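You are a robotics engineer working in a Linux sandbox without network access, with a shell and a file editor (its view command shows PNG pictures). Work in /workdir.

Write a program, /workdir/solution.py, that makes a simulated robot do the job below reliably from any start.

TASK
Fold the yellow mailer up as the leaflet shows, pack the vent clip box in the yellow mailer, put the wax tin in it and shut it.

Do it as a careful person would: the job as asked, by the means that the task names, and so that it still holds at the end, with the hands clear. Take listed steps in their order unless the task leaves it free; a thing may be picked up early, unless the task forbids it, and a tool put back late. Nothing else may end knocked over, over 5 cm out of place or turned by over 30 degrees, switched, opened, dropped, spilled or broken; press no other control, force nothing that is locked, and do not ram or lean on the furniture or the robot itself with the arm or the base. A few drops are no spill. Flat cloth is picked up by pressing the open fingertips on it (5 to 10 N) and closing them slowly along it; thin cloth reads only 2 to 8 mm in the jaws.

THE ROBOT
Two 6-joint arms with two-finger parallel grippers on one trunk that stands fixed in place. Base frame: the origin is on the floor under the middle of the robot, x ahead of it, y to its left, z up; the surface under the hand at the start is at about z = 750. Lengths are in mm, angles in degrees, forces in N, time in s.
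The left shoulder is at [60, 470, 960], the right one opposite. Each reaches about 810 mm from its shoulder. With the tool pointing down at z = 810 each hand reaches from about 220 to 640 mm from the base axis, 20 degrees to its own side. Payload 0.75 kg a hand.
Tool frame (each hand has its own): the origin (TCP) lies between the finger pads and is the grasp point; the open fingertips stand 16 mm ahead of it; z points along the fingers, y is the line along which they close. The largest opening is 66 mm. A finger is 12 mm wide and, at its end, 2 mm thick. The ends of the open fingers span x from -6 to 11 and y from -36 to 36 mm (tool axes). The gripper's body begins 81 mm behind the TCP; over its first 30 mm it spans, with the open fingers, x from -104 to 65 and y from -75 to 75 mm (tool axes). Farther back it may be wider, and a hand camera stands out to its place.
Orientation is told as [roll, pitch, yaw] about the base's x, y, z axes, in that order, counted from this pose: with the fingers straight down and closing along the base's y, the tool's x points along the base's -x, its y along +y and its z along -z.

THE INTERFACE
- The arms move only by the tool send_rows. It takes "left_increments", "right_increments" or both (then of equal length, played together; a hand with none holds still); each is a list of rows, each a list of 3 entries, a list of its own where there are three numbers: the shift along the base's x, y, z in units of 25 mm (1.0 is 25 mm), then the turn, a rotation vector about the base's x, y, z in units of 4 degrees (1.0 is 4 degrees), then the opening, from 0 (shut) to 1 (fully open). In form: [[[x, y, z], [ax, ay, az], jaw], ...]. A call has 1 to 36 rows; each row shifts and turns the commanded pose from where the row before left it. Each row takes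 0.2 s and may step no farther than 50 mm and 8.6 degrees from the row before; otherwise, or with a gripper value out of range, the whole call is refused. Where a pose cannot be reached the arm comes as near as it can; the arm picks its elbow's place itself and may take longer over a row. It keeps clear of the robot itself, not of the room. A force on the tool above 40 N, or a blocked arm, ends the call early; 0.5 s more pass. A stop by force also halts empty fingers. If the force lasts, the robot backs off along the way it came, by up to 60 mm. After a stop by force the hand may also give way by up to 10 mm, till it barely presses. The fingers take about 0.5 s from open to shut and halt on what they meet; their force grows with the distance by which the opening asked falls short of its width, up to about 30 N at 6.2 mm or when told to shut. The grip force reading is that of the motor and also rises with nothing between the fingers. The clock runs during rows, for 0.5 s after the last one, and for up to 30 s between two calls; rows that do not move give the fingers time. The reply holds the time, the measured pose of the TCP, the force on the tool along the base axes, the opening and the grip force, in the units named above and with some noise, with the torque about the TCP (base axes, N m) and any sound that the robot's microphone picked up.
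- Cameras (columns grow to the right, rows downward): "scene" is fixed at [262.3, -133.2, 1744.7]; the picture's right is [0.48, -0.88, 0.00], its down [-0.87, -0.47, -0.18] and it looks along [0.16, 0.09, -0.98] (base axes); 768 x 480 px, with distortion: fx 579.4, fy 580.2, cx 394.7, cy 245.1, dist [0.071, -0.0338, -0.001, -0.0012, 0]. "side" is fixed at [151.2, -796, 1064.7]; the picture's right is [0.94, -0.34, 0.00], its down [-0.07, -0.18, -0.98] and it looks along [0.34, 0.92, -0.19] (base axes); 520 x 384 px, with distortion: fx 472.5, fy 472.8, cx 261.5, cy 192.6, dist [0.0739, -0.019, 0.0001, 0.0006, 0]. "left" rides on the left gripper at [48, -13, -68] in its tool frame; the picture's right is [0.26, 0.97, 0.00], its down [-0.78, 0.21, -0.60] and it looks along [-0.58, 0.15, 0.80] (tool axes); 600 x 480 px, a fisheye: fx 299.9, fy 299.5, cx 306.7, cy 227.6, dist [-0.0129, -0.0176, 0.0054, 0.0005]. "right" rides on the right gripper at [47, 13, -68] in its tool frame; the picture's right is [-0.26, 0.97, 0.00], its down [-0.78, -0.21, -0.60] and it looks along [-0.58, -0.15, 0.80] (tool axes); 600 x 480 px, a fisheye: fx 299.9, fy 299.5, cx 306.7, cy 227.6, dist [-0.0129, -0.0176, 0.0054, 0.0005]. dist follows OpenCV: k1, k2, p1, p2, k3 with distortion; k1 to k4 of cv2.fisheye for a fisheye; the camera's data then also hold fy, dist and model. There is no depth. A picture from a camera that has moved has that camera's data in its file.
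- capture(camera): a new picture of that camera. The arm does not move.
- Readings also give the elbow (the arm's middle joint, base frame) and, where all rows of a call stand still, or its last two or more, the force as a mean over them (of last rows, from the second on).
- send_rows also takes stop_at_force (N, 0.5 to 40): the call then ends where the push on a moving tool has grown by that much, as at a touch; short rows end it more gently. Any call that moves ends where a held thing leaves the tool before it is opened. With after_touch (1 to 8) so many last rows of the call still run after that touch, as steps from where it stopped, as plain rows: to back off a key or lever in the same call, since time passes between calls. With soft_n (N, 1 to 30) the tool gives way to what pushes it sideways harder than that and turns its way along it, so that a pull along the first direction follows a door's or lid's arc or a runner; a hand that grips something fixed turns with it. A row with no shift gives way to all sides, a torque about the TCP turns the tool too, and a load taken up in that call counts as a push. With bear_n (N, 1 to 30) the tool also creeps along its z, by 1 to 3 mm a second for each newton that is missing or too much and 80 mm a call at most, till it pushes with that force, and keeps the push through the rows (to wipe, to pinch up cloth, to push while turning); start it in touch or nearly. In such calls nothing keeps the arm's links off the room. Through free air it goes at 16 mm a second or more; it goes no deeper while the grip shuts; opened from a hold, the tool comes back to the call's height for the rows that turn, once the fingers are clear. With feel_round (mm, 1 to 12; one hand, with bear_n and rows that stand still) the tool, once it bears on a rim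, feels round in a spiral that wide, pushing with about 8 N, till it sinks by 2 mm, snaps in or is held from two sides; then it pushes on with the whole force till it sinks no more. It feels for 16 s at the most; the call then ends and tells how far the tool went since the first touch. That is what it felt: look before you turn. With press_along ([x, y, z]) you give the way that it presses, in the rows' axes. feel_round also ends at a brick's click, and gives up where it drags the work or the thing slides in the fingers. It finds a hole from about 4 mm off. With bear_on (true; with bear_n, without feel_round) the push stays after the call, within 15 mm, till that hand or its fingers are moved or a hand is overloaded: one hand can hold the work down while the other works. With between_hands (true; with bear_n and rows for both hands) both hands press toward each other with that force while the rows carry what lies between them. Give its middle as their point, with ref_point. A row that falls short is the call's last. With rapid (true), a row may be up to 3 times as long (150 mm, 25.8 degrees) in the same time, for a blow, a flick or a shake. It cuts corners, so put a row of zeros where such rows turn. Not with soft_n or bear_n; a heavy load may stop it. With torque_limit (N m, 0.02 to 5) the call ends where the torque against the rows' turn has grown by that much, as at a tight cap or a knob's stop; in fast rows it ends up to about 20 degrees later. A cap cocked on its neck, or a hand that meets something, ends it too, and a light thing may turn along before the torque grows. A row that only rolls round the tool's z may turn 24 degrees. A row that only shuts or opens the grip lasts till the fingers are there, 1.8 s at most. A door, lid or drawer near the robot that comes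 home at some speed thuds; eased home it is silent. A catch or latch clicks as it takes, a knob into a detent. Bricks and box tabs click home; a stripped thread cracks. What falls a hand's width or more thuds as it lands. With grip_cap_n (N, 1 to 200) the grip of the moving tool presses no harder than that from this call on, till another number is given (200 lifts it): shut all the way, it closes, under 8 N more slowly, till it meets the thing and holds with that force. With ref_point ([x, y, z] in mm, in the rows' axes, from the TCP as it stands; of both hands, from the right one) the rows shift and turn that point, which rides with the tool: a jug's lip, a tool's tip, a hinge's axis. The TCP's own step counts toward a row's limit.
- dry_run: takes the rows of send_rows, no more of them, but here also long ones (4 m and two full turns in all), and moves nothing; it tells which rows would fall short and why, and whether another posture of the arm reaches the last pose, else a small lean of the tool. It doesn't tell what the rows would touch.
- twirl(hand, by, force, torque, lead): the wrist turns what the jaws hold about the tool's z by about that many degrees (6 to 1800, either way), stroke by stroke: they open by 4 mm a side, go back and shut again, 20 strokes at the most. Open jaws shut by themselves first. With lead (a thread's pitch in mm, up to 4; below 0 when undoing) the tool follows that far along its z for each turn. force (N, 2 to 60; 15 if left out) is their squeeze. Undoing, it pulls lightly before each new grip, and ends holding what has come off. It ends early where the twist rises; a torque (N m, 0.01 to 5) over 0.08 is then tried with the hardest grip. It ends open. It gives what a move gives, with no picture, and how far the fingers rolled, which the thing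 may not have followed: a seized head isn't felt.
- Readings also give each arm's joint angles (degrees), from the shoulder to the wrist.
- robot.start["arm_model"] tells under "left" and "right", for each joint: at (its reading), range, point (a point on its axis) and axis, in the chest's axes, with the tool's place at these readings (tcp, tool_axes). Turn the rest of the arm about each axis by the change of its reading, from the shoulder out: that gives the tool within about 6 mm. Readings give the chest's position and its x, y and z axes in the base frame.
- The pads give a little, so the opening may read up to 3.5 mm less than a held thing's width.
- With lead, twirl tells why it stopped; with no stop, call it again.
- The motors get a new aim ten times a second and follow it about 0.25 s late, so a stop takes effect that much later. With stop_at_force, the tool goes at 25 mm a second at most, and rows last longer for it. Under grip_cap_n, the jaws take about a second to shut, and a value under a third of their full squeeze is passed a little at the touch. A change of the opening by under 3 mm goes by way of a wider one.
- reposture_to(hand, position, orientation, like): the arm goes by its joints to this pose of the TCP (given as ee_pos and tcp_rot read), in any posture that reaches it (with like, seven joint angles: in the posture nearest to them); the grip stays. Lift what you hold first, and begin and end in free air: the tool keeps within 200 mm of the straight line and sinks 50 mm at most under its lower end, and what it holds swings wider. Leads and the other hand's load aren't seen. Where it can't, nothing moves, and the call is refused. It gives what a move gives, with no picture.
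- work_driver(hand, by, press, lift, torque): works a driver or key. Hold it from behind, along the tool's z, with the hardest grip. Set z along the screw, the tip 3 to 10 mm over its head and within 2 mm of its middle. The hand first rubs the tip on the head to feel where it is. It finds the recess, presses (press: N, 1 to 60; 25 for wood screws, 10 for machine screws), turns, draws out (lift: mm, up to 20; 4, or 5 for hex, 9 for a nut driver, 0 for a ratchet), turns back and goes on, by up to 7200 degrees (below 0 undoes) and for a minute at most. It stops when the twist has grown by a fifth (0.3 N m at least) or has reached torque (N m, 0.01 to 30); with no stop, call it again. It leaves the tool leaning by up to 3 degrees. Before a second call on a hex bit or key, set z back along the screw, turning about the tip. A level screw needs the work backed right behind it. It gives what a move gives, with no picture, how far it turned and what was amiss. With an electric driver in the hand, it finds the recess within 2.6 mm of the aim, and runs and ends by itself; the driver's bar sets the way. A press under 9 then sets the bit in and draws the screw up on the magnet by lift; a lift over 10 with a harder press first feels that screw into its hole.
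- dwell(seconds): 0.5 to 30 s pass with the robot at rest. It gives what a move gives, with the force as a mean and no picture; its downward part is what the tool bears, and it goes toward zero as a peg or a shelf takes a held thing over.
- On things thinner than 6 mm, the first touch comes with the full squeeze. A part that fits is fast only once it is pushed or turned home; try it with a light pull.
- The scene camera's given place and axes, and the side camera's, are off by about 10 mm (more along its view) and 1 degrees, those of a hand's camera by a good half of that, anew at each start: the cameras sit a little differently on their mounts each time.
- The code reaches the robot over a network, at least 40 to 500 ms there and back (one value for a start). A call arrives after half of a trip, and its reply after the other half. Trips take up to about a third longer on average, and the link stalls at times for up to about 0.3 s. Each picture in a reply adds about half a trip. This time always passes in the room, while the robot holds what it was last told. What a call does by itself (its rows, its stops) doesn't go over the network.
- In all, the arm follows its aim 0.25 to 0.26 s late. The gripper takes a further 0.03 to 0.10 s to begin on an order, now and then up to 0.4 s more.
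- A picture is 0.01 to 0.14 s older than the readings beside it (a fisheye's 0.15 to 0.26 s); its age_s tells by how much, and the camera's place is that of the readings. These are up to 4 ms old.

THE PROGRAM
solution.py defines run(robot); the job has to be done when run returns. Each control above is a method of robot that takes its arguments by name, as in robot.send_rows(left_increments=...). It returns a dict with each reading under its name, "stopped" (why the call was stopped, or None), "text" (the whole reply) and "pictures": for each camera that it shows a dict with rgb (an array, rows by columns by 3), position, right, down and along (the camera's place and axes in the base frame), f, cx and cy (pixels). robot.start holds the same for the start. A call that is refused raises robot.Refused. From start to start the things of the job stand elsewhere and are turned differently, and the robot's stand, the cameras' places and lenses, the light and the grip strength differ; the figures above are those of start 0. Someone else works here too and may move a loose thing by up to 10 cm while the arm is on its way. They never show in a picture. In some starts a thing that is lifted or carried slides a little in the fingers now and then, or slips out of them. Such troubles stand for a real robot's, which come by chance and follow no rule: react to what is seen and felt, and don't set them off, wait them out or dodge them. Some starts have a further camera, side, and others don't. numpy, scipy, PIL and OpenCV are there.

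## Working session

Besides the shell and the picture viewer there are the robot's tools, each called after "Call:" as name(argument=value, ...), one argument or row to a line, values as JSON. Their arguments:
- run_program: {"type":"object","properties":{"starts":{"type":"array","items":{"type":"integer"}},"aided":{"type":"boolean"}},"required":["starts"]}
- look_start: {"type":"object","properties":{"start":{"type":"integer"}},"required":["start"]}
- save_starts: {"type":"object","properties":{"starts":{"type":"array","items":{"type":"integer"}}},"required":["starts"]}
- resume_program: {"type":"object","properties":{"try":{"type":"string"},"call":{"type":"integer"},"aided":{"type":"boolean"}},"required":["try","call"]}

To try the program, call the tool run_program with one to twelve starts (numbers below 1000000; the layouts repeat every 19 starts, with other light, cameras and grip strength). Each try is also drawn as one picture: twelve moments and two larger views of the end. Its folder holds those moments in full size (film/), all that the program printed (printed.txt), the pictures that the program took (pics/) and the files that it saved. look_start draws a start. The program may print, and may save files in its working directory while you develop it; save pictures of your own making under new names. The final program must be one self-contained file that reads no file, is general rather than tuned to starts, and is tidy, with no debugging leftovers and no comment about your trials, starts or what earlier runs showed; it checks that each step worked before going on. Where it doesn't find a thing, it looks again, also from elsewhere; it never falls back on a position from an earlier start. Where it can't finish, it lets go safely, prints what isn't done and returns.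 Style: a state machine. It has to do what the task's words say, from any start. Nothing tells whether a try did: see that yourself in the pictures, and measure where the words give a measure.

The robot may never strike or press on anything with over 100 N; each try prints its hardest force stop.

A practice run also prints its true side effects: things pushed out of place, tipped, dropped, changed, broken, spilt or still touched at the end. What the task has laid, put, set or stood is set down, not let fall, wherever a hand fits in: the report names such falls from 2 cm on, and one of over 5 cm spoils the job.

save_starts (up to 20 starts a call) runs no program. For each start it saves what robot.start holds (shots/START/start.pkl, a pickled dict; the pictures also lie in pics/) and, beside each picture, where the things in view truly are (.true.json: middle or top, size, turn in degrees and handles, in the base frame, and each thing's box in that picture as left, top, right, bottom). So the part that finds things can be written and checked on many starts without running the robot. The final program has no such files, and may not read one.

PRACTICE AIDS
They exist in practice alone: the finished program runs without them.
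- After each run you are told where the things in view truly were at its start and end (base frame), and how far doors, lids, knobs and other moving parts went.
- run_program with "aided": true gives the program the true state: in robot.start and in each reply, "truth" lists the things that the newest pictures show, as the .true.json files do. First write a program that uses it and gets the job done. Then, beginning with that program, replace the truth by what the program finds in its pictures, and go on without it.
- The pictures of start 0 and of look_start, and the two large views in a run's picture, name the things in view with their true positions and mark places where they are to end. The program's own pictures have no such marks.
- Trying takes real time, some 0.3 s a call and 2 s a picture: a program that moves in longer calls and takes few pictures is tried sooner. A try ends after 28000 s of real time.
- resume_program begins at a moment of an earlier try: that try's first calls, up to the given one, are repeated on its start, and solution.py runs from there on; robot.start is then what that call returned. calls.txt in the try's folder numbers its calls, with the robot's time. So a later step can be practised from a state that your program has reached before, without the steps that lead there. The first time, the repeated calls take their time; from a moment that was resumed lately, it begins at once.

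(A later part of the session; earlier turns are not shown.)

```bash
cd /workdir; ls; wc -l prog/*; cat prog/72_folds.py
```

```text
__pycache__
avg.npy
b2.py
build.py
cal1.pkl
d1.py
d10.py
d11.py
d12.py
d2.py
d3.py
d4.py
d5.py
d6.py
d7.py
d8.py
d9.py
dev.py
devwrap.py
e.py
e1.py
e2.py
e3.py
ed.py
exp1.py
exp10.py
exp11.py
exp12.py
exp13.py
exp14.py
exp15.py
exp16.py
exp17.py
exp18.py
exp19.py
exp2.py
exp20.py
exp21.py
exp22.py
exp23.py
exp24.py
exp25.py
exp26.py
exp27.py
exp28.py
exp3.py
exp4.py
exp5.py
exp6.py
exp7.py
exp8.py
exp9.py
fake.py
final.py
final_061.py
forces.py
geom.py
head.txt
k1.py
k10.py
k11.py
k12.py
k13.py
k2.py
k3.py
k4.py
k5.py
k6.py
k7.py
k8.py
k9.py
l1.py
l2.py
l3.py
l4.py
last.sh
lg.sh
low.pkl
m1.py
m2.py
m3.py
m4.py
m5.py
m6.py
m7.py
n1.py
n2.py
n3.py
n4.py
n5.py
n6.py
n7.py
pg.py
pics
post.py
prog
prog_060
rf.py
runs
shots
show.py
sm.py
solution.py
src
start0
t1.py
t10.py
t11.py
t12.py
t2.py
t3.py
t4.py
t5.py
t6.py
t7.py
t8.py
t9.py
tail.py
w1.py
w2.py
w3.py
x1.py
x2.py
x3.py
   120 prog/10_geo.py
    88 prog/20_kin.py
    78 prog/30_model.py
   205 prog/40_calib.py
   200 prog/45_track.py
   103 prog/47_things.py
   231 prog/50_motion.py
   196 prog/60_poses.py
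   143 prog/70_bench.py
   477 prog/72_folds.py
   162 prog/74_carry.py
   307 prog/80_job.py
  2310 total


# ---------------------------------------------------------------- the folding moves

CREASE_TIME = 7.0       # a crease that is held bent for this long springs back less
DOUBLED = (90, 82, 98)  # the three creases of a finished side


class Folder(Bench):
    """The hands' moves on the mailer. Each begins in free air beside it."""

    def press(self, arm, local, force):
        """Hold the card down with the fingertips, so that the force reads about this much."""
        self.holding[arm.hand] = 'press'
        self.body.send(self.path(arm).to(local, push=(0, 0, 16 - force), speed=5).wait(2))
        more = np.clip(force - arm.force[2], -8, 12)
        self.body.send(self.path(arm).to(push=(0, 0, 16 - force - more), rows=2).wait(1))
        self.note('press', more, arm.force[2])

    def pinch(self, arm, how):
        """Shut the fingers on the card that stands between them."""
        self.holding[arm.hand] = how
        self.body.send(self.path(arm).to(gap=0, rows=3).wait(2))
        if arm.width < 1.0:
            raise Trouble('the fingers missed the %s' % how)

    def let_go(self, *arms, place=REST):
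        """End the hands' holds on the mailer, and take them to rest."""
        paths = []
        for arm in arms:
            how, path = self.holding.pop(arm.hand, None), self.path(arm)
            if how:
                path.to(path.reached, push=NO_PUSH, rows=2)
            if how == 'press':
                path.by((0, 0, 15), speed=8).by((-10, -25, 60))
            elif how == 'wall':
                path.by((0, -12, 0), speed=6).by((0, -40, 30))
            elif how == 'side':
                path.to(gap=30, rows=2).to(astride(50, -89, 6), speed=12).to(ABOVE_SIDE, speed=12).by((-20, -70, 30))
            elif how == 'loose side':
                path.to(astride(26, out=4), gap=12, rows=2).to(astride(17, -79, 3), gap=40, rows=8)
                for stage in ROLL[:-3:-1]:
                    path.to(rolling(*stage), gap=stage[-1], speed=5)
                path.through([cupping(outer) for outer in (90, 75, 60, 50)], gap=56, speed=7).by((0, -50, 20))
            elif how:
                path.to(gap=30, rows=2).to(backed(path.here, 100 if how == 'lid' else 60), speed=15).by((-10, -90, 10))
            paths += [path] if how else []
        if paths:
            self.body.move(*paths)
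        self.rest(*arms, place=place)

    def back_off(self, arm):
        """Draw a hand that may be touching the card back along its fingers, and then out to its side."""
        path = self.path(arm)
        balls = hand_balls(arm, arm.width)
        if (card_distance(apply(inverse(self.frame) @ arm.tool, balls[:, :3]), self.angles) - balls[:, 3]).min() < 45:
            draw = -70 * path.here[:3, 2]
            if arm.tool[0, 3] < self.table.edge + 50:
                draw[0] = max(draw[0], 0)
            self.body.move(path.by(draw, speed=8).by((0, -70, 20), speed=15))

    def drag_blank(self):
        """Slide the blank under both hands to its working place."""
        body, hold = self.body, pressing(30, -110, 2, 31, 0)
        body.move(*(self.path(arm).swing(lifted(hold, 70), gap=FULL_GAP) for arm in self.arms))
        self.look()
        body.move(*(self.path(arm).to(lifted(hold, 70)).to(lifted(hold, 13)) for arm in self.arms), within=1.5)
        self.holding = dict.fromkeys(HANDS, 'press')
        body.send(*(self.path(arm).to(hold, push=(0, 0, -7), speed=4).wait(1) for arm in self.arms))
        way = [between(self.frame, self.home, t) @ inverse(self.frame) for t in np.linspace(0, 1, 7)[1:]]
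        shifts = [(way[-1] @ arm.tool - arm.tool)[:3, 3] for arm in self.arms]
        goals = [arm.tool[:3, 3] + shift * (1 + min(0.45, 6 / np.linalg.norm(shift)))
                 for arm, shift in zip(self.arms, shifts)]
        body.send(*(Path(arm).through([step @ arm.aim for step in way], speed=9).wait(1) for arm in self.arms))
        for _ in range(3):
            misses = [(goal - arm.tool[:3, 3]) * (1, 1, 0) for arm, goal in zip(self.arms, goals)]
            if np.abs(misses).max() > 1.2:
                body.send(*(Path(arm).by(0.8 * miss, speed=3).wait(1) for arm, miss in zip(self.arms, misses)))
        self.see('dragged', a=self.left)
        self.frame = self.home
        self.let_go(*self.arms)

    def hook_front(self, depth):
        """Hook a finger under the front wall where it overhangs the table, and bend it up."""
        body, left, right, path = self.body, self.left, self.right, self.path
        v, hold = -35, pressing(12, -25, 2, 36, 10)
        body.move(path(left).swing(lifted(hold, 60), gap=50).to(lifted(hold, 12)),
                  path(right).swing(hooking((-109, v, 80), 12, 8), gap=FULL_GAP).by((0, 0, -60)), within=1.5)
        self.press(left, hold, 27)

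        def hook(lean):
            z = max(-8, 4 - FULL_GAP * sin(lean))
            way = path(right).to(hooking((-109, v, 3), lean - 1, 8), speed=6)
            way.to(hooking((-107, v, z), lean, 8), speed=4).wait(1)
            way.to(hooking((depth - 105, v, z + 1), lean + 2, 8), speed=2).wait(1)
            way.to(hooking((depth - 102, v, 2), lean + 4, 8), speed=3)
            way.to(hooking((depth - 98, v, 12), lean + 7, 10), speed=3)
            for angle, back, out in ((30, 25, 12), (45, 30, 14), (60, 28, 15), (80, 24, 15)):
                way.to(hooking(on_front(angle, 47, v), back, out), speed=5,
                       push=crease_force(angle, 0, 180, 55) * np.array((sin(angle), 0, cos(angle))))
            return way.wait(2)

        lean = next((lean for lean in (13, 11, 9) if body.reaches(hook(lean))), 7)
        self.note('lean', lean)
        self.expect({'front': 34})
        body.send(hook(lean))
        self.see('front up', a=right, y=33)
        body.move(path(right).to(hooking((-103, v, 34), 25, 15), push=NO_PUSH, speed=8).by((-5, -10, 60)))

    def crease_back(self):
        """Hold the back wall down and tip the floor up about their crease, then lay the floor down again."""
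        body, left, right, path = self.body, self.left, self.right, self.path
        v, hold = -40, pressing(85, -35, 2, 38, 40)
        over = path(left)
        if self.holding.pop('left', None):
            over.by((0, 0, 25), push=NO_PUSH, speed=8)
        else:
            over.swing(lifted(hold, 70))
        down = path(right).swing(hooking((-106, v, 90), 14, 12), gap=FULL_GAP).by((2, 0, -72), speed=12)
        body.move(over.to(lifted(hold, 25), gap=20).to(lifted(hold, 10)), down, within=1.5)
        self.press(left, hold, 29)

        def tilting(angle):
            share = min(1, angle / 30)
            point = np.array((-86, v, 18)) * (1 - share) + share * np.array((-71, v, 33))
            point = apply(about((HALF_DEPTH, 0, 0), Y, angle), point)
            return hooking(point, min(22 + angle, 30 - angle / 4), 12 + angle / 8)

        def riding(angle):
            return moved((76 - 76 * cos(angle), 0, 76 * sin(angle)), ON_FLAP)

        lift = path(right)
        for angle in range(0, 76, 5):
            lift.to(tilting(angle), push=np.array((sin(angle + 20), 0, cos(angle + 20))) * (1 + angle / 40), speed=8)
        self.expect({'back': 39})
        body.send(lift.wait(20))
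        self.see('tilted', a=right, y=33)
        body.send(path(right).through(map(tilting, (65, 55, 45)), push=NO_PUSH, speed=10).by((-15, 0, 45)))
        del self.holding['left']
        over = path(left).by((0, 0, 30), push=NO_PUSH, speed=6).by((30, -60, 60))
        body.move(path(right).to(hooking((-60, -130, 180), 15, 15)).swing(REST),
                  over.to(lifted(riding(42), 60), gap=62).to(riding(52)))
        body.send(path(left).through(map(riding, np.linspace(47, 5, 8)), speed=8))
        self.press(left, ON_FLAP, 29)

    def hold_flap(self, arm, force):
        """Hold the mailer down by the flat side flap on this hand's side."""
        if arm.hand not in self.holding:
            self.body.move(self.path(arm).swing(moved((0, -30, 60), ON_FLAP), gap=62).to(lifted(ON_FLAP, 12)))
            self.press(arm, ON_FLAP, force)

    def bend_front(self, limit):
        """Bend the front wall well past upright, so that it springs back to about upright."""
        body, arm, path = self.body, self.right, self.path
        v, rest = 30, self.angles['front']
        start = on_front(max(rest - 12, 18), 61, v)
        body.move(path(arm).swing(hooking(start + (-3, -60, 85), 20, 10), gap=FULL_GAP).by((0, 60, -20))
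                  .to(hooking(start, 20, 10), speed=12))
        push = path(arm)
        for angle, r, back in ((30, 48, 25), (45, 46, 30), (60, 47, 28), (80, 50, 24), (100, 50, 20), (120, 50, 18),
                               (limit, 50, 18)):
            if angle > rest - 8:
                push.to(hooking(on_front(angle, r, v), back, 10), speed=6,
                        push=crease_force(angle, 30, 180, 52) * np.array((sin(angle), 0, cos(angle))))
        body.send(push.wait(2))
        self.see('front bent', a=arm, y=33)
        body.dwell(CREASE_TIME)
        self.expect({'front': 0.59 * limit})
        self.expect({'left front ear': -5, 'right front ear': -5}, 4)
        release = [hooking(on_front(angle, 50, v), 18, 10) for angle in (120, 100, 80, 70)]
        body.move(path(arm).through(release, push=NO_PUSH, speed=12).by((0, 0, 50)).by((0, -110, 20)))

    def bend_back(self, limit):
        """Reach in behind the lid from the side and bend the back wall well past upright."""
        body, arm, path = self.body, self.right, self.path
        rest = self.angles['back']
        stages = ((45, 146, -58, 70, 8, -40), (55, 140, -58, 68, 20, -38), (70, 110, -58, 62, 36, -35),
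                  (88, 70, -58, 52, 42, -30), (105, 54, -55, 42, 40, -22), (120, 52, -55, 35, 35, -10),
                  (limit, 52, -55, 30, 30, 0))
        entry = poking(on_back(rest, 148, -58, 28), 70, 5, -40)
        beside = moved((0, -85, 0), entry)
        body.move(path(arm).swing(moved((-90, -40, 70), beside), gap=0).to(beside).to(entry, speed=15))
        push = path(arm)
        for angle, r, v, tilt, toward, roll in stages:
            if angle > rest:
                push.to(poking(on_back(angle, r, v, 3), tilt, toward, roll), speed=6,
                        push=crease_force(angle, 40, 180, r) * np.array((-sin(angle), 0, cos(angle))))
        body.send(push.wait(2))
        self.see('back bent', a=arm)
        body.dwell(CREASE_TIME)
        self.expect({'back': 0.58 * limit})
        back = path(arm)
        for angle, tilt, toward in ((120, 35, 35), (100, 45, 40), (85, 50, 42), (72, 55, 42)):
            back.to(poking(on_back(angle, 52, -60, 3), tilt, toward, -20), push=NO_PUSH, speed=12)
        body.move(back.by((10, -100, 20)).by((-40, -50, 40)))

    def fold_ear(self, arm, wall):
        body, path = self.body, self.path
        ear, way, rest = 'right %s ear' % wall, (-1 if wall == 'front' else 1), self.angles[wall]

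        def at(angle, e=32, off=2.5, flex=0):
            angles = {wall: rest + flex, ear: angle}
            return poking(behind(ear, angles, way * (HALF_DEPTH + 18), -EAR_HINGE - e, off), 52, 0), inward(ear, angles)

        body.move(path(arm).swing(lifted(at(0, 75, 22)[0], 25), gap=0).to(at(0, 30, 22)[0], speed=12))
        push = path(arm)
        for angle in (-5, 20, 40, 60, 80, 100, 115, 130, 142):
            place, normal = at(angle, flex=8 * min(1, angle / 60))
            push.to(place, push=crease_force(max(angle, 0), 0, 53, 32) * normal, speed=6)
        name = '%s %s ear' % (arm.hand, wall)
        self.expect({name: 87}, 25, {name: 5})
        body.send(push.wait(2))
        self.see(wall + ' ear', a=arm)
        body.dwell(CREASE_TIME)
        release = [at(angle, flex=4)[0] for angle in (120, 100, 80)]
        body.move(path(arm).through(release, push=NO_PUSH, speed=10).by((0, -75, 15)))

    def raise_flap(self, arm):
        """Tip the mailer up by its front wall, get under this hand's flap and crease it, so that it stays up."""
        body, path, holder, pinch = self.body, self.path, self.other(arm), pinching(self.angles['front'])
        body.move(path(holder).swing(moved((0, -30, 0), backed(pinch, 85)), gap=30).to(backed(pinch, 38), speed=15),
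                  path(arm).swing(moved((0, -50, 50), UNDER_FLAP), gap=0), within=1.5)
        body.move(path(holder).to(pinch, speed=10))
        self.pinch(holder, 'front wall')
        body.move(path(arm).to(moved((0, -32, 0), UNDER_FLAP)), path(holder).to(lifted(pinch, 34), speed=6))
        self.see('lifted', a=arm)
        self.holding[arm.hand] = 'flap'
        self.expect(side_angles(arm.hand, 26, 6, 6), 10, side_angles(arm.hand, 2, 0, 0))
        body.move(path(arm).to(moved((0, -5, 0), UNDER_FLAP), speed=8).to(lifted(UNDER_FLAP, 12), speed=4))
        body.send(path(holder).to(pinch, speed=6).to(push=(0, 0, -6), rows=2).wait(1))
        self.see('under', a=arm)
        crease = path(arm)
        for stage in ROLL[:3]:
            crease.to(rolling(*stage), gap=stage[-1], speed=7)
        body.send(crease.wait(10))
        self.see('creased', a=arm)
        del self.holding[arm.hand]
        release = [rolling(*ROLL[1]), rolling(*ROLL[0]), BELOW_FLAP]
        body.move(path(arm).through(release, gap=0, speed=10).by((0, -45, 0)))
        self.let_go(holder, arm)

    def clamp_ears(self, arm):
        """Pull both walls upright by the ears on this hand's side, and hold the mailer down by them."""
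        body, path, angles = self.body, self.path, self.angles
        ear = (angles[arm.hand + ' front ear'] + angles[arm.hand + ' back ear']) / 2
        first = np.array([angles['front'], angles['back'], ear])
        place, gap = on_ears(*first)
        body.move(path(arm).swing(moved((0, -40, 60), place), gap=gap).to(lifted(place, 35))
                  .to(lifted(place, 10), speed=12), within=1.5)
        self.holding[arm.hand] = 'ears'
        clamp = path(arm).to(place, speed=4).to(push=(0, 0, -6), rows=2)
        aim = np.array([89.0, 88.0, 104.0])
        for t in np.linspace(0.1, 1, 10):
            place, gap = on_ears(*first + (aim + (5, 5, 0) - first) * t)
            clamp.to(place, gap=gap, push=(0, 0, -6 - 6 * t))
        self.expect({'front': 86, 'back': 86}, 8)
        self.expect({arm.hand + ' front ear': 103, arm.hand + ' back ear': 103}, 8)
        for _ in range(4):
            place, gap = on_ears(*aim)
            body.send(clamp.wait(2).to(place, gap=gap, push=(0, 0, -9), rows=3).wait(2))
            self.see('clamped', a=arm)
            self.look()
            walls = np.array([self.angles['front'], self.angles['back']])
            if 80 < walls.min() and walls.max() < 88.5:       # past upright, a wall would stand in the side's way
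                return
            aim[:2] += np.clip(85.5 - walls, -5, 3)
            clamp = path(arm)
        if walls.max() > 89.5:
            raise Trouble('the walls lean inward')

    def hold_side(self, arm):
        """Take hold of a finished side."""
        self.body.move(self.path(arm).swing(moved((-20, -50, 30), ABOVE_SIDE), gap=30).to(ABOVE_SIDE), within=1.5)
        self.body.move(self.path(arm).to(astride(50, -89, 6), speed=12).to(astride(24), speed=10), within=1.5)
        self.pinch(arm, 'side')

    def get_under_flap(self, arm):
        """Tip the mailer up by its finished side, so that this hand can get under the other flap."""
        body, path, holder = self.body, self.path, self.other(arm)
        body.move(path(arm).swing(moved((0, -50, 50), UNDER_FLAP), gap=0), within=1.5)
        body.move(path(arm).to(moved((0, -32, 0), UNDER_FLAP)),
                  path(holder).to(lifted(about((0, -HALF_WIDTH - CARD / 2, 0), X, 11) @ astride(24), 8), speed=3))
        self.see('lifted', a=arm)
        self.holding[arm.hand] = 'flap'
        body.move(path(arm).to(UNDER_FLAP, speed=8))

    def bear_on_side(self, arm):
        grip = astride(24)
        rolled = about(apply(grip, (0, 0, TIP)), X, -4) @ grip
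        self.body.send(self.path(arm).to(rolled, speed=3).to(push=(0, 0, -7), rows=2).wait(1))

    def is_curled(self, hand):
        return self.angles[hand + ' top'] + self.angles[hand + ' inner'] > 70

    def is_raised(self, hand):
        """Whether a finger can get under the end of this side's flap."""
        end = apply(panel_poses(self.angles)[hand + ' inner'], (0, 216 * SIDE[hand], 0))
        return end[2] > 30 or self.is_curled(hand)

    def roll_side(self, arm):
        """Stand the outer wall up, roll the inner one over the ears and press its tabs home."""
        body, path, hand = self.body, self.path, arm.hand
        if hand in self.holding:
            roll, stages = path(arm), ROLL
        elif self.is_curled(hand):
            body.move(path(arm).swing(moved((0, -50, 20), cupping(50)), gap=56), within=2)
            roll, stages = path(arm).through([cupping(outer) for outer in (50, 60, 75, 90)], speed=7), ROLL[-2:]
        else:
            body.move(path(arm).swing(moved((0, -55, 40), BELOW_FLAP), gap=0).by((0, 23, -40)), within=2)
            roll, stages = path(arm).to(BELOW_FLAP, speed=8), ROLL
        for stage in stages:
            roll.to(rolling(*stage), gap=stage[-1], speed=7)
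        self.expect(side_angles(hand, 46, 45, 62), 25, side_angles(hand, 10, 5, 5), side_angles(hand, *DOUBLED))
        body.send(roll.wait(1))
        self.see('90 72', hand, a=arm, y=-arm.side * 20)
        self.holding[hand], body.heard = 'loose side', ''
        body.send(path(arm).to(astride(17, -79, 3), gap=40, speed=4).to(astride(26, out=4), gap=12, rows=8).wait(2))
        self.see('in', hand, a=arm)
        if self.seat_tabs(arm):
            self.holding[hand] = 'side'
            self.expect(side_angles(hand, *DOUBLED), 4)
            self.expect({hand + ' front ear': 90, hand + ' back ear': 90}, 2)
        else:
            self.note('no click')
            self.let_go(arm)

    def seat_tabs(self, arm):
        """Stroke down the doubled wall, then squeeze it and roll the hand, which draws the inner wall down."""
        body, path = self.body, self.path
        for _ in range(3):
            body.send(path(arm).to(gap=7).wait(2).to(astride(17, out=4), push=(0, 0, -8), rows=6).wait(1))
            self.see('stroked', a=arm)
            if arm.width < 7.8:
                break
            body.send(path(arm).to(gap=1).wait(2).to(astride(19, out=-5), rows=6).wait(2))
            self.see('rolled', a=arm)
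            if 'click' in body.heard:
                return True
            body.send(path(arm).to(gap=12, push=NO_PUSH).wait(2).to(astride(27, out=4), rows=4))
        return False

    def slide_box(self, goal):
        """Take the folded mailer between both hands by its sides, and slide it to another frame."""
        body, path, near = self.body, self.path, moved((0, -10, 0), AT_SIDE)
        body.move(*(path(arm).swing(moved((0, -60, 40), AT_SIDE), gap=50).to(near) for arm in self.arms), within=2)
        self.holding = dict.fromkeys(HANDS, 'wall')
        body.send(*(path(arm).to(AT_SIDE, speed=4).to(push=(0, 4, 0), rows=2).wait(1) for arm in self.arms))
        self.see('squeezed', a=self.left)
        way = [between(self.frame, goal, t) @ inverse(self.frame) for t in np.linspace(0, 1, 7)[1:]]
        body.send(*(Path(arm).through([step @ arm.aim for step in way], speed=6).wait(2) for arm in self.arms))
        self.frame = goal
        self.see('slid', a=self.left)
        self.let_go(*self.arms)

    def hold_lid(self, arm):
        if self.holding.get(arm.hand) != 'lid':
            body, path, hold = self.body, self.path, on_lid(self.angles['back'])
            body.move(path(arm).swing(moved((-10, -80, 10), backed(hold, 105)), gap=40).to(backed(hold, 100)), within=2)
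            body.move(path(arm).to(hold, speed=15), within=1.5)
            self.pinch(arm, 'lid')
            upright = pose(on_lid(86)[:3, :3], on_lid(89)[:3, 3])
            body.send(path(arm).to(push=(0, 0, -8), rows=3).to(upright, push=(0, 0, -12), speed=4, rows=2).wait(1))

    def fold_wing(self, arm):
        body, path = self.body, self.path
        start = at_wing(0, 42, 10)
        body.move(path(arm).swing(moved((-10, -100, 15), start), gap=10).by((35, 30, 0))
                  .to(moved((14, 0, 0), start), speed=12), within=2)
        fold = path(arm)
        for angle, toward, gap in ((0, 42, 10), (30, 35, 14), (60, 25, 33), (90, 14, 42), (120, 8, 36), (140, 6, 26),
                                   (156, 5, 12)):
            fold.to(at_wing(angle, toward, gap), gap=gap, speed=6)
        self.expect({arm.hand + ' wing': 93}, 25, {arm.hand + ' wing': 5})
        body.send(fold.wait(2))
        self.see('wing', a=arm)
        body.dwell(CREASE_TIME)
        back = path(arm)
        for angle, toward, gap in ((140, 6, 28), (120, 8, 38), (90, 10, 46), (70, 10, 50)):
            back.to(at_wing(angle, toward, gap), gap=gap, speed=10)
        body.move(back.by((0, -70, 15)))

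    def crease_tuck(self, arm):
        """From the hold on the lid: take the tuck and turn it about its crease."""
        body, path = self.body, self.path
        body.move(path(arm).to(push=NO_PUSH, rows=2).to(gap=14, rows=2).to(with_tuck(0, 0), speed=8), within=1.5)
        self.pinch(arm, 'tuck')
        self.expect({'tuck': 48})
        self.expect({'lid': 0}, 3)
        bend = [with_tuck(7, tuck) for tuck in (10, 25, 40, 55, 70, 85)]
        body.send(path(arm).to(push=(0, 0, -8), rows=3).wait(1).through(bend, push=(2, 0, -10), speed=6).wait(2))
        self.see('tuck', a=arm)
        body.dwell(CREASE_TIME / 2)
        release = [with_tuck(5, tuck) for tuck in (70, 52)]
        body.send(path(arm).through(release, push=(0, 0, -3), speed=8).to(gap=24, push=NO_PUSH, rows=3))
        del self.holding[arm.hand]
        body.move(path(arm).to(backed(with_tuck(5, 52), 55), speed=12).by((0, -110, 10)))

    def hold_box(self, arm):
        """Hold the mailer down by the top of the side next to this hand, with the fingertips out of the wing's way."""
        place, way = ON_SIDE, self.path(arm).swing(moved((0, -40, 40), ON_SIDE), gap=50)
        for _ in range(3):
            self.body.move(way.to(lifted(place, 10), push=NO_PUSH, speed=15), within=1.5)
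            self.press(arm, place, 22)
            self.see('hold', a=arm)
            way = self.path(arm)
            miss = (ON_SIDE - way.reached)[:3, 3]
            if miss[2] > 5:
                break
            if abs(miss[1]) < 2.5:
                return
            place = moved((0, 0.7 * miss[1], 0), place)
            way.to(way.reached, push=NO_PUSH, rows=2).by((0, 0, 8), speed=4)
        raise Trouble('the fingers missed the side')

    def raise_lid(self, arm):
        """Get under the tuck from the side and push it up, which bends the lid and the tuck back for a new try."""
        body, path = self.body, self.path

        def under(angle):
            return poking((HALF_DEPTH - 98 * sin(angle), -62, WALL + 98 * cos(angle)), 66, 0)

        first = min(81, self.angles['lid'] + 45)
        entry = under(first)
        body.move(path(arm).swing(moved((0, -70, 15), entry), gap=0).to(moved((0, -42, 0), entry)), within=2)
        self.expect({'lid': 2, 'tuck': 48}, 12, {'lid': self.angles['lid'], 'tuck': 60})
        self.expect({'back': 84}, 6)
        body.send(path(arm).to(entry, speed=8).through(map(under, np.linspace(first, -22, 10)), speed=8).wait(2))
        self.see('raised', a=arm)
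        body.dwell(CREASE_TIME)
        body.move(path(arm).through(map(under, range(-10, 51, 10)), speed=12).by((0, -70, 10)))

    def enter_tuck(self, arm):
        """Squeeze the tuck toward the lid and bring both down, so that the tuck enters behind the front wall."""
        body, path, angles = self.body, self.path, self.angles
        first = np.array([angles['lid'] + (angles['back'] - 90) * 1.6, min(angles['tuck'], 54)])
        last = np.array([np.clip(first[0], 24, 46), 107 + 0.7 * (angles['front'] - 80)])
        place, gap = on_corner(*first, 12)
        near = moved(-8 * inward('tuck', {'back': 90, 'lid': first[0], 'tuck': first[1]}), place)
        body.move(path(arm).swing(moved((-20, -110, 45), near), gap=gap).to(moved((-6, 0, 36), near))
                  .to(near, speed=12), within=1.5)
        self.holding[arm.hand] = 'press'
        self.expect({'lid': 35, 'tuck': 65}, 25, {'lid': 63, 'tuck': 100}, {'lid': 0, 'tuck': 80})
        self.expect({'back': 90}, 3)
        fold = path(arm)
        for t in np.linspace(0, 1, 7):
            lid, tuck = first + (last - first) * (t ** 1.5, t)
            place, gap = on_corner(lid, tuck, np.clip((105 - lid - tuck) / 3, 0, 6))
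            fold.to(place, gap=gap, push=(0, 0, -4 * min(1, 3 * t)), speed=3.5)
        fold.wait(3)
        for lid, tuck in [(lid, last[1]) for lid in np.linspace(last[0], 58, 4)[1:]] + [(66, last[1] - 3)]:
            place, gap = on_corner(lid, tuck)
            fold.to(place, gap=gap, push=(0, 0, -3), speed=4).wait(3 if lid >= 58 else 0)
        body.send(fold.to(lid_hand(on_top(68), 20, -27.7), gap=54, rows=4).wait(1))
        self.see('sq open', a=arm)

    def press_lid(self, arm):
        """Press the lid home, and then the front wall against the tuck."""
        body, path = self.body, self.path
        if arm.hand not in self.holding:
            over = lid_hand(on_top(62), 12, -31.7)
            body.move(path(arm).swing(moved((0, -110, 40), over), gap=62).to(over), within=1.5)
            self.holding[arm.hand] = 'press'
        home = path(arm)
        for lid, lean in ((74, 12), (80, 10), (86, 10), (91, 12)):
            home.to(lid_hand(on_top(lid), lean, -31.7), gap=62, push=(0, 0, -3 - (lid - 60) / 4), speed=4)
        self.expect({'lid': 90, 'tuck': 88}, 25, {'lid': 81, 'tuck': 92}, {'lid': 50, 'tuck': 50})
        self.expect({'back': 90}, 3)
        self.expect({'front': 86}, 6)
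        body.send(home.wait(2))
        self.see('home', a=arm)
        if arm.tool[2, 3] > arm.aim[2, 3] + 3:
            raise Trouble('the lid does not go home')
        body.send(path(arm).to(lid_hand(on_top(91), 19, -30.7), gap=60, speed=4)
                  .to(lid_hand(on_top(91), 19, -17.7), gap=34, rows=6).wait(2))
        self.see('squared', a=arm)
        body.dwell(CREASE_TIME)
        body.send(path(arm).to(lid_hand(on_top(91), 19, -24.7), gap=48, rows=3))
```

```bash
cd /workdir; cat prog/80_job.py; cat x3.py
```

```text
# ---------------------------------------------------------------- the job as a state machine

# The room on the table that the hands need round the mailer while they fold it.
HAND_ROOM = np.array(mirrored([(-130, 260), (-45, 360), (25, 360), (90, 265), (130, 200), (175, 150), (255, 100)]))
STEPS = {'survey': 'finding the mailer', 'make_room': 'making room', 'place_blank': 'placing the blank',
         'lift_front': 'creasing the front wall', 'lift_back': 'creasing the back wall',
         'stand_front': 'standing the front wall up', 'stand_back': 'standing the back wall up',
         'right_ears': 'folding the right ears', 'left_ears': 'folding the left ears',
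         'left_side': 'folding the left side', 'right_side': 'folding the right side',
         'pack_box': 'packing the vent clip box', 'pack_tin': 'packing the wax tin',
         'right_wing': 'folding the right wing', 'left_wing': 'folding the left wing',
         'fold_tuck': 'folding the tuck', 'shut_lid': 'shutting the lid', 'retire': 'taking the hands away'}


class Job(Packer):
    """Each state does a step, checks it and returns the next state, or itself for another try."""
    TRIES = 6

    def __init__(self, robot):
        super().__init__(robot)
        self.state, self.tries, self.upset = 'survey', Counter(), False
        self.places = {}

    def run(self):
        while self.state != 'done':
            self.tries[self.state] += 1
            if self.tries[self.state] > self.TRIES:
                return self.give_up()
            self.enter()
            try:
                if self.upset:
                    self.recover()
                self.state = getattr(self, self.state)()
            except Trouble as trouble:
                print('While %s: %s.' % (STEPS[self.state], trouble))
                self.upset = True
        print('The mailer is folded, packed and shut.')

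    def enter(self): pass

    def get_clear(self):
        """From wherever a step broke off: set down what is carried, let go and take the hands clear."""
        if self.frame is None:
            return self.park()
        if self.carried:
            self.put_back()
        for arm in self.arms:
            if arm.hand not in self.holding:
                self.back_off(arm)
                self.body.unwind(arm)
                self.rest(arm)
        for hand in reversed(list(self.holding)):       # the hand that took hold first holds on till last
            self.let_go(self.body.arms[hand])

    def recover(self):
        self.get_clear()
        if self.frame is not None:
            self.slack.update({name: 25 for name in self.slack if name not in self.locked})
            self.look()
        self.upset = False

    def give_up(self):
        try:
            self.get_clear()
        except Trouble as trouble:
            print('While letting go: %s.' % trouble)
        names = list(STEPS)
        print('Not done: %s.' % ', '.join(STEPS[name] for name in names[names.index(self.state):]))

    def survey(self):
        self.calibrate()
        return 'make_room'

    def needed_room(self, *frames):
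        """For each cell of the table, its distance from where the hands work and the blank lies at these frames."""
        shapes = [(self.home, HAND_ROOM)] + [(frame, BLANK) for frame in frames]
        outlines = [apply(frame, np.c_[shape, np.zeros(len(shape))]) for frame, shape in shapes]
        return self.table.distance(self.table.covered(outlines))

    def set_aside(self, thing, place, needed):
        """Move a thing to a free spot behind the mailer on its own side."""
        table = self.table
        others = [other.corners(flat_pose(*at)) for other, at in self.places.items() if other is not thing]
        room = np.minimum(needed - 10, table.distance(~table.bare | table.covered(others)) - 12)
        spots = np.argwhere(room > thing.radius - 6) * table.CELL + (WORKSPACE[0], WORKSPACE[2])
        if not len(spots):
            raise Trouble('there is no room for the %s' % thing.name)
        best = apply(self.home, (205, 215 * np.sign(place[1]), 0))[:2]
        spot = spots[np.linalg.norm(spots - best, axis=1).argmin()]
        self.note('aside', thing.name, place, spot)
        self.move_aside(thing, place, spot)

    def make_room(self):
        """Set the two things aside where the blank or the hands would run into them."""
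        needed = self.needed_room(*(between(self.frame, self.home, t) for t in np.linspace(0, 1, 12)))
        self.places = {thing: self.find(thing) for thing in (BOX, TIN)}
        for thing, place in self.places.items():
            self.table.bare |= self.table.covered([thing.corners(flat_pose(*place), 1.4)]) > 0
        for thing, place in self.places.items():
            if needed[tuple(self.table.cells(place))] < thing.radius:
                self.set_aside(thing, place, needed)
                return 'make_room'
        return 'place_blank'

    def misplaced(self):
        return (np.abs(flat_place(inverse(self.home) @ self.frame)) > (2.8, 12, 1.8)).any()

    def place_blank(self):
        self.drag_blank()
        self.look()
        return 'place_blank' if self.misplaced() else 'lift_front'

    def lift_front(self):
        self.hook_front(3 + 2 * self.tries['lift_front'])
        self.rest(self.right)
        self.look()
        if self.angles['front'] > 20:
            return 'lift_back'
        self.let_go(self.left)
        self.look()
        return 'place_blank' if self.misplaced() else 'lift_front'

    def lift_back(self):
        self.crease_back()
        self.look()
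        if self.angles['back'] > 25:
            return 'stand_front'
        self.let_go(self.left)
        return 'lift_back'

    def stand_front(self):
        self.hold_flap(self.left, 29)
        self.bend_front(144 + 2 * self.tries['stand_front'])
        self.rest(self.right)
        self.look()
        return 'stand_back' if self.angles['front'] > 72 else 'stand_front'

    def stand_back(self):
        self.hold_flap(self.left, 29)
        self.bend_back(144 + 2 * self.tries['stand_back'])
        self.rest(self.right)
        self.look()
        return 'right_ears' if self.angles['back'] > 70 else 'stand_back'

    def ears_in(self, arm):
        def standing_out():
            return [wall for wall in ('front', 'back') if self.angles['%s %s ear' % (arm.hand, wall)] < 76]

        self.hold_flap(self.other(arm), 23)
        if arm.hand in self.holding:
            self.let_go(arm)
        if standing_out():
            self.fold_ear(arm, standing_out()[0])
        self.rest(arm)
        self.look()
        return not standing_out()

    def right_ears(self):
        return 'left_ears' if self.ears_in(self.right) else 'right_ears'

    def left_ears(self):
        return 'left_side' if self.ears_in(self.left) else 'left_ears'

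    def side_up(self, arm):
        """Whether this side stands doubled; it then holds its ears and both walls fast."""
        outer, top, inner = (self.angles[arm.hand + part] for part in (' outer', ' top', ' inner'))
        if abs(outer - 90) > 14 or top + inner < 150:
            return False
        fixed = {**side_angles(arm.hand, *DOUBLED), arm.hand + ' front ear': 90, arm.hand + ' back ear': 90}
        self.angles.update(fixed)
        self.slack = {name: slack for name, slack in self.slack.items() if name not in fixed}
        self.slack.update(front=3, back=3)
        self.locked = ('front', 'back')
        return True

    def left_side(self):
        if self.side_up(self.left):
            return 'right_side'
        if self.holding:
            self.let_go(self.right)
            self.look()
        if not self.is_raised('left'):
            self.raise_flap(self.left)
            self.look()
            return 'left_side'
        self.clamp_ears(self.right)
        self.roll_side(self.left)
        self.let_go(*self.arms)
        self.expect({'right front ear': 85, 'right back ear': 85}, 8)
        self.expect({'front': 84, 'back': 82}, 8)
        self.look()
        return 'left_side'

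    def right_side(self):
        if self.side_up(self.right):
            return 'pack_box'
        self.hold_side(self.left)
        if not self.is_raised('right'):
            self.get_under_flap(self.right)
        self.bear_on_side(self.left)
        self.roll_side(self.right)
        self.let_go(*self.arms)
        self.look()
        return 'right_side'

    def keep_in_place(self, back):
        """The mailer creeps as it is worked on. If it has gone far, slide it to so many mm behind its place."""
        goal = moved((back, 0, 0), self.home)
        if not self.holding and (np.abs(flat_place(inverse(goal) @ self.frame)) > (18, 25, 9)).any():
            self.slide_box(goal)
            self.look()

    def make_way(self, thing, place):
        """Slide the mailer away from a thing that lies too near to it, and set the thing aside."""
        if self.is_crowded(thing, place, self.frame):
            goals = [moved((0, -distance * self.arm_for(place).side, 0), self.home) for distance in (40, 70, 100, 120)]
            clear = next((k for k in range(3) if not self.is_crowded(thing, place, goals[k])), 2)
            self.slide_box(goals[clear + 1])
            self.look()
        self.set_aside(thing, place, self.needed_room(self.home))

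    def pack(self, thing):
        place = self.find(thing)
        if self.is_crowded(thing, place, self.home) or self.is_crowded(thing, place, self.frame):
            self.make_way(thing, place)
            return False
        if not self.is_inside(place):
            self.keep_in_place(0)
        place = self.put_in(thing, place)
        self.look()
        if place is None:
            return False
        corners = thing.corners(inverse(self.frame) @ flat_pose(*place))
        self.note('packed', self.in_mailer(place))
        return corners[:, 0].min() > -39 and np.abs(corners[:, 1]).max() < 74

    def pack_box(self):
        return 'pack_tin' if self.pack(BOX) else 'pack_box'

    def pack_tin(self):
        return 'right_wing' if self.pack(TIN) else 'pack_tin'

    def wing_in(self, arm):
        name = arm.hand + ' wing'
        if self.angles[name] < 80:
            self.keep_in_place(15)
            self.hold_lid(self.other(arm))
            self.look()
            self.fold_wing(arm)
            self.rest(arm)
            self.look()
        return self.angles[name] >= 80

    def right_wing(self):
        if not self.wing_in(self.right):
            return 'right_wing'
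        self.let_go(self.left)
        self.look()
        return 'left_wing'

    def left_wing(self):
        return 'fold_tuck' if self.wing_in(self.left) else 'left_wing'

    def fold_tuck(self):
        if self.angles['tuck'] > 35:
            return 'shut_lid'
        self.keep_in_place(15)
        self.hold_lid(self.right)
        self.crease_tuck(self.right)
        self.rest(self.right)
        self.look()
        return 'fold_tuck'

    def lid_angle(self):
        return self.angles['lid'] + self.angles['back'] - 90

    def is_shut(self):
        return self.angles['lid'] > 85.5 and self.lid_angle() > 83 and self.angles['front'] > 84

    def shut_lid(self):
        if self.is_shut():
            return 'retire'
        self.keep_in_place(15)
        self.hold_box(self.left)
        if self.lid_angle() > 10:
            self.expect({'lid': self.angles['lid']})
            self.look()
        if self.lid_angle() < 60:       # only from here on can the tuck be behind the front wall
            if self.lid_angle() > 28 or self.angles['tuck'] > 66:
                self.raise_lid(self.right)
                self.rest(self.right)
                self.look()
            self.enter_tuck(self.right)
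        self.press_lid(self.right)
        self.let_go(*self.arms, place=LID_VIEW)
        self.look()
        return 'retire' if self.is_shut() else 'shut_lid'

    def retire(self):
        self.park()
        return 'done'


def run(robot):
    Job(robot).run()
LAY={(349,65):'W',(367,-27):'C1',(351,-79):'E',(353,0):'W',(357,-109):'E'}
def case(s):
    c=[t['centre'] for t in s.body.robot.start['truth'] if t['name']=='yellow mailer'][0]
    k=min(LAY,key=lambda k:abs(k[0]-c[0])+abs(k[1]-c[1])); return LAY[k] if abs(k[0]-c[0])+abs(k[1]-c[1])<3 else ''
def first(s): return s.tries[s.state]==1
def _enter_tuck(s,arm):
    if case(s)=='E' and first(s):
        print('FORCED shallow tuck'); s.angles['front']-=50; Job.enter_tuck(s,arm); s.angles['front']+=50; return
    Job.enter_tuck(s,arm)
    if case(s)=='C1' and first(s): raise Trouble('FORCED after enter')
Dev.enter_tuck=_enter_tuck
def _hold(s,arm):
    global ON_SIDE
    old=ON_SIDE
    if case(s)=='W' and first(s): print('FORCED deep hold'); ON_SIDE=moved((0,9,0),old)
    try: Job.hold_box(s,arm)
    finally: ON_SIDE=old
Dev.hold_box=_hold
def _pack(s,thing):
    if first(s) and case(s)=='D' and thing is BOX:
        arm=s.left; s.body.move(Path(arm).swing(pose(DOWN,[330,330,1080]))); q=arm.q.copy(); p=Path(arm)
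        for k in np.linspace(0,1,30): p.to(tool_pose('left',q+np.array([0,0,0,0,(-40-q[4])*k,0])+arm.bias))
        s.body.send(p); print('FORCED flip',q,arm.q)
        raise Trouble('FORCED flip')
    return Job.pack(s,thing)
Dev.pack=_pack
def _rp(self,**k):
    r=self.r.reposture_to(**k); self.calls+=1; self.note(r); print('   reposture',r['left_joint angles'],r['stopped']); return r
Spy.reposture_to=_rp
```

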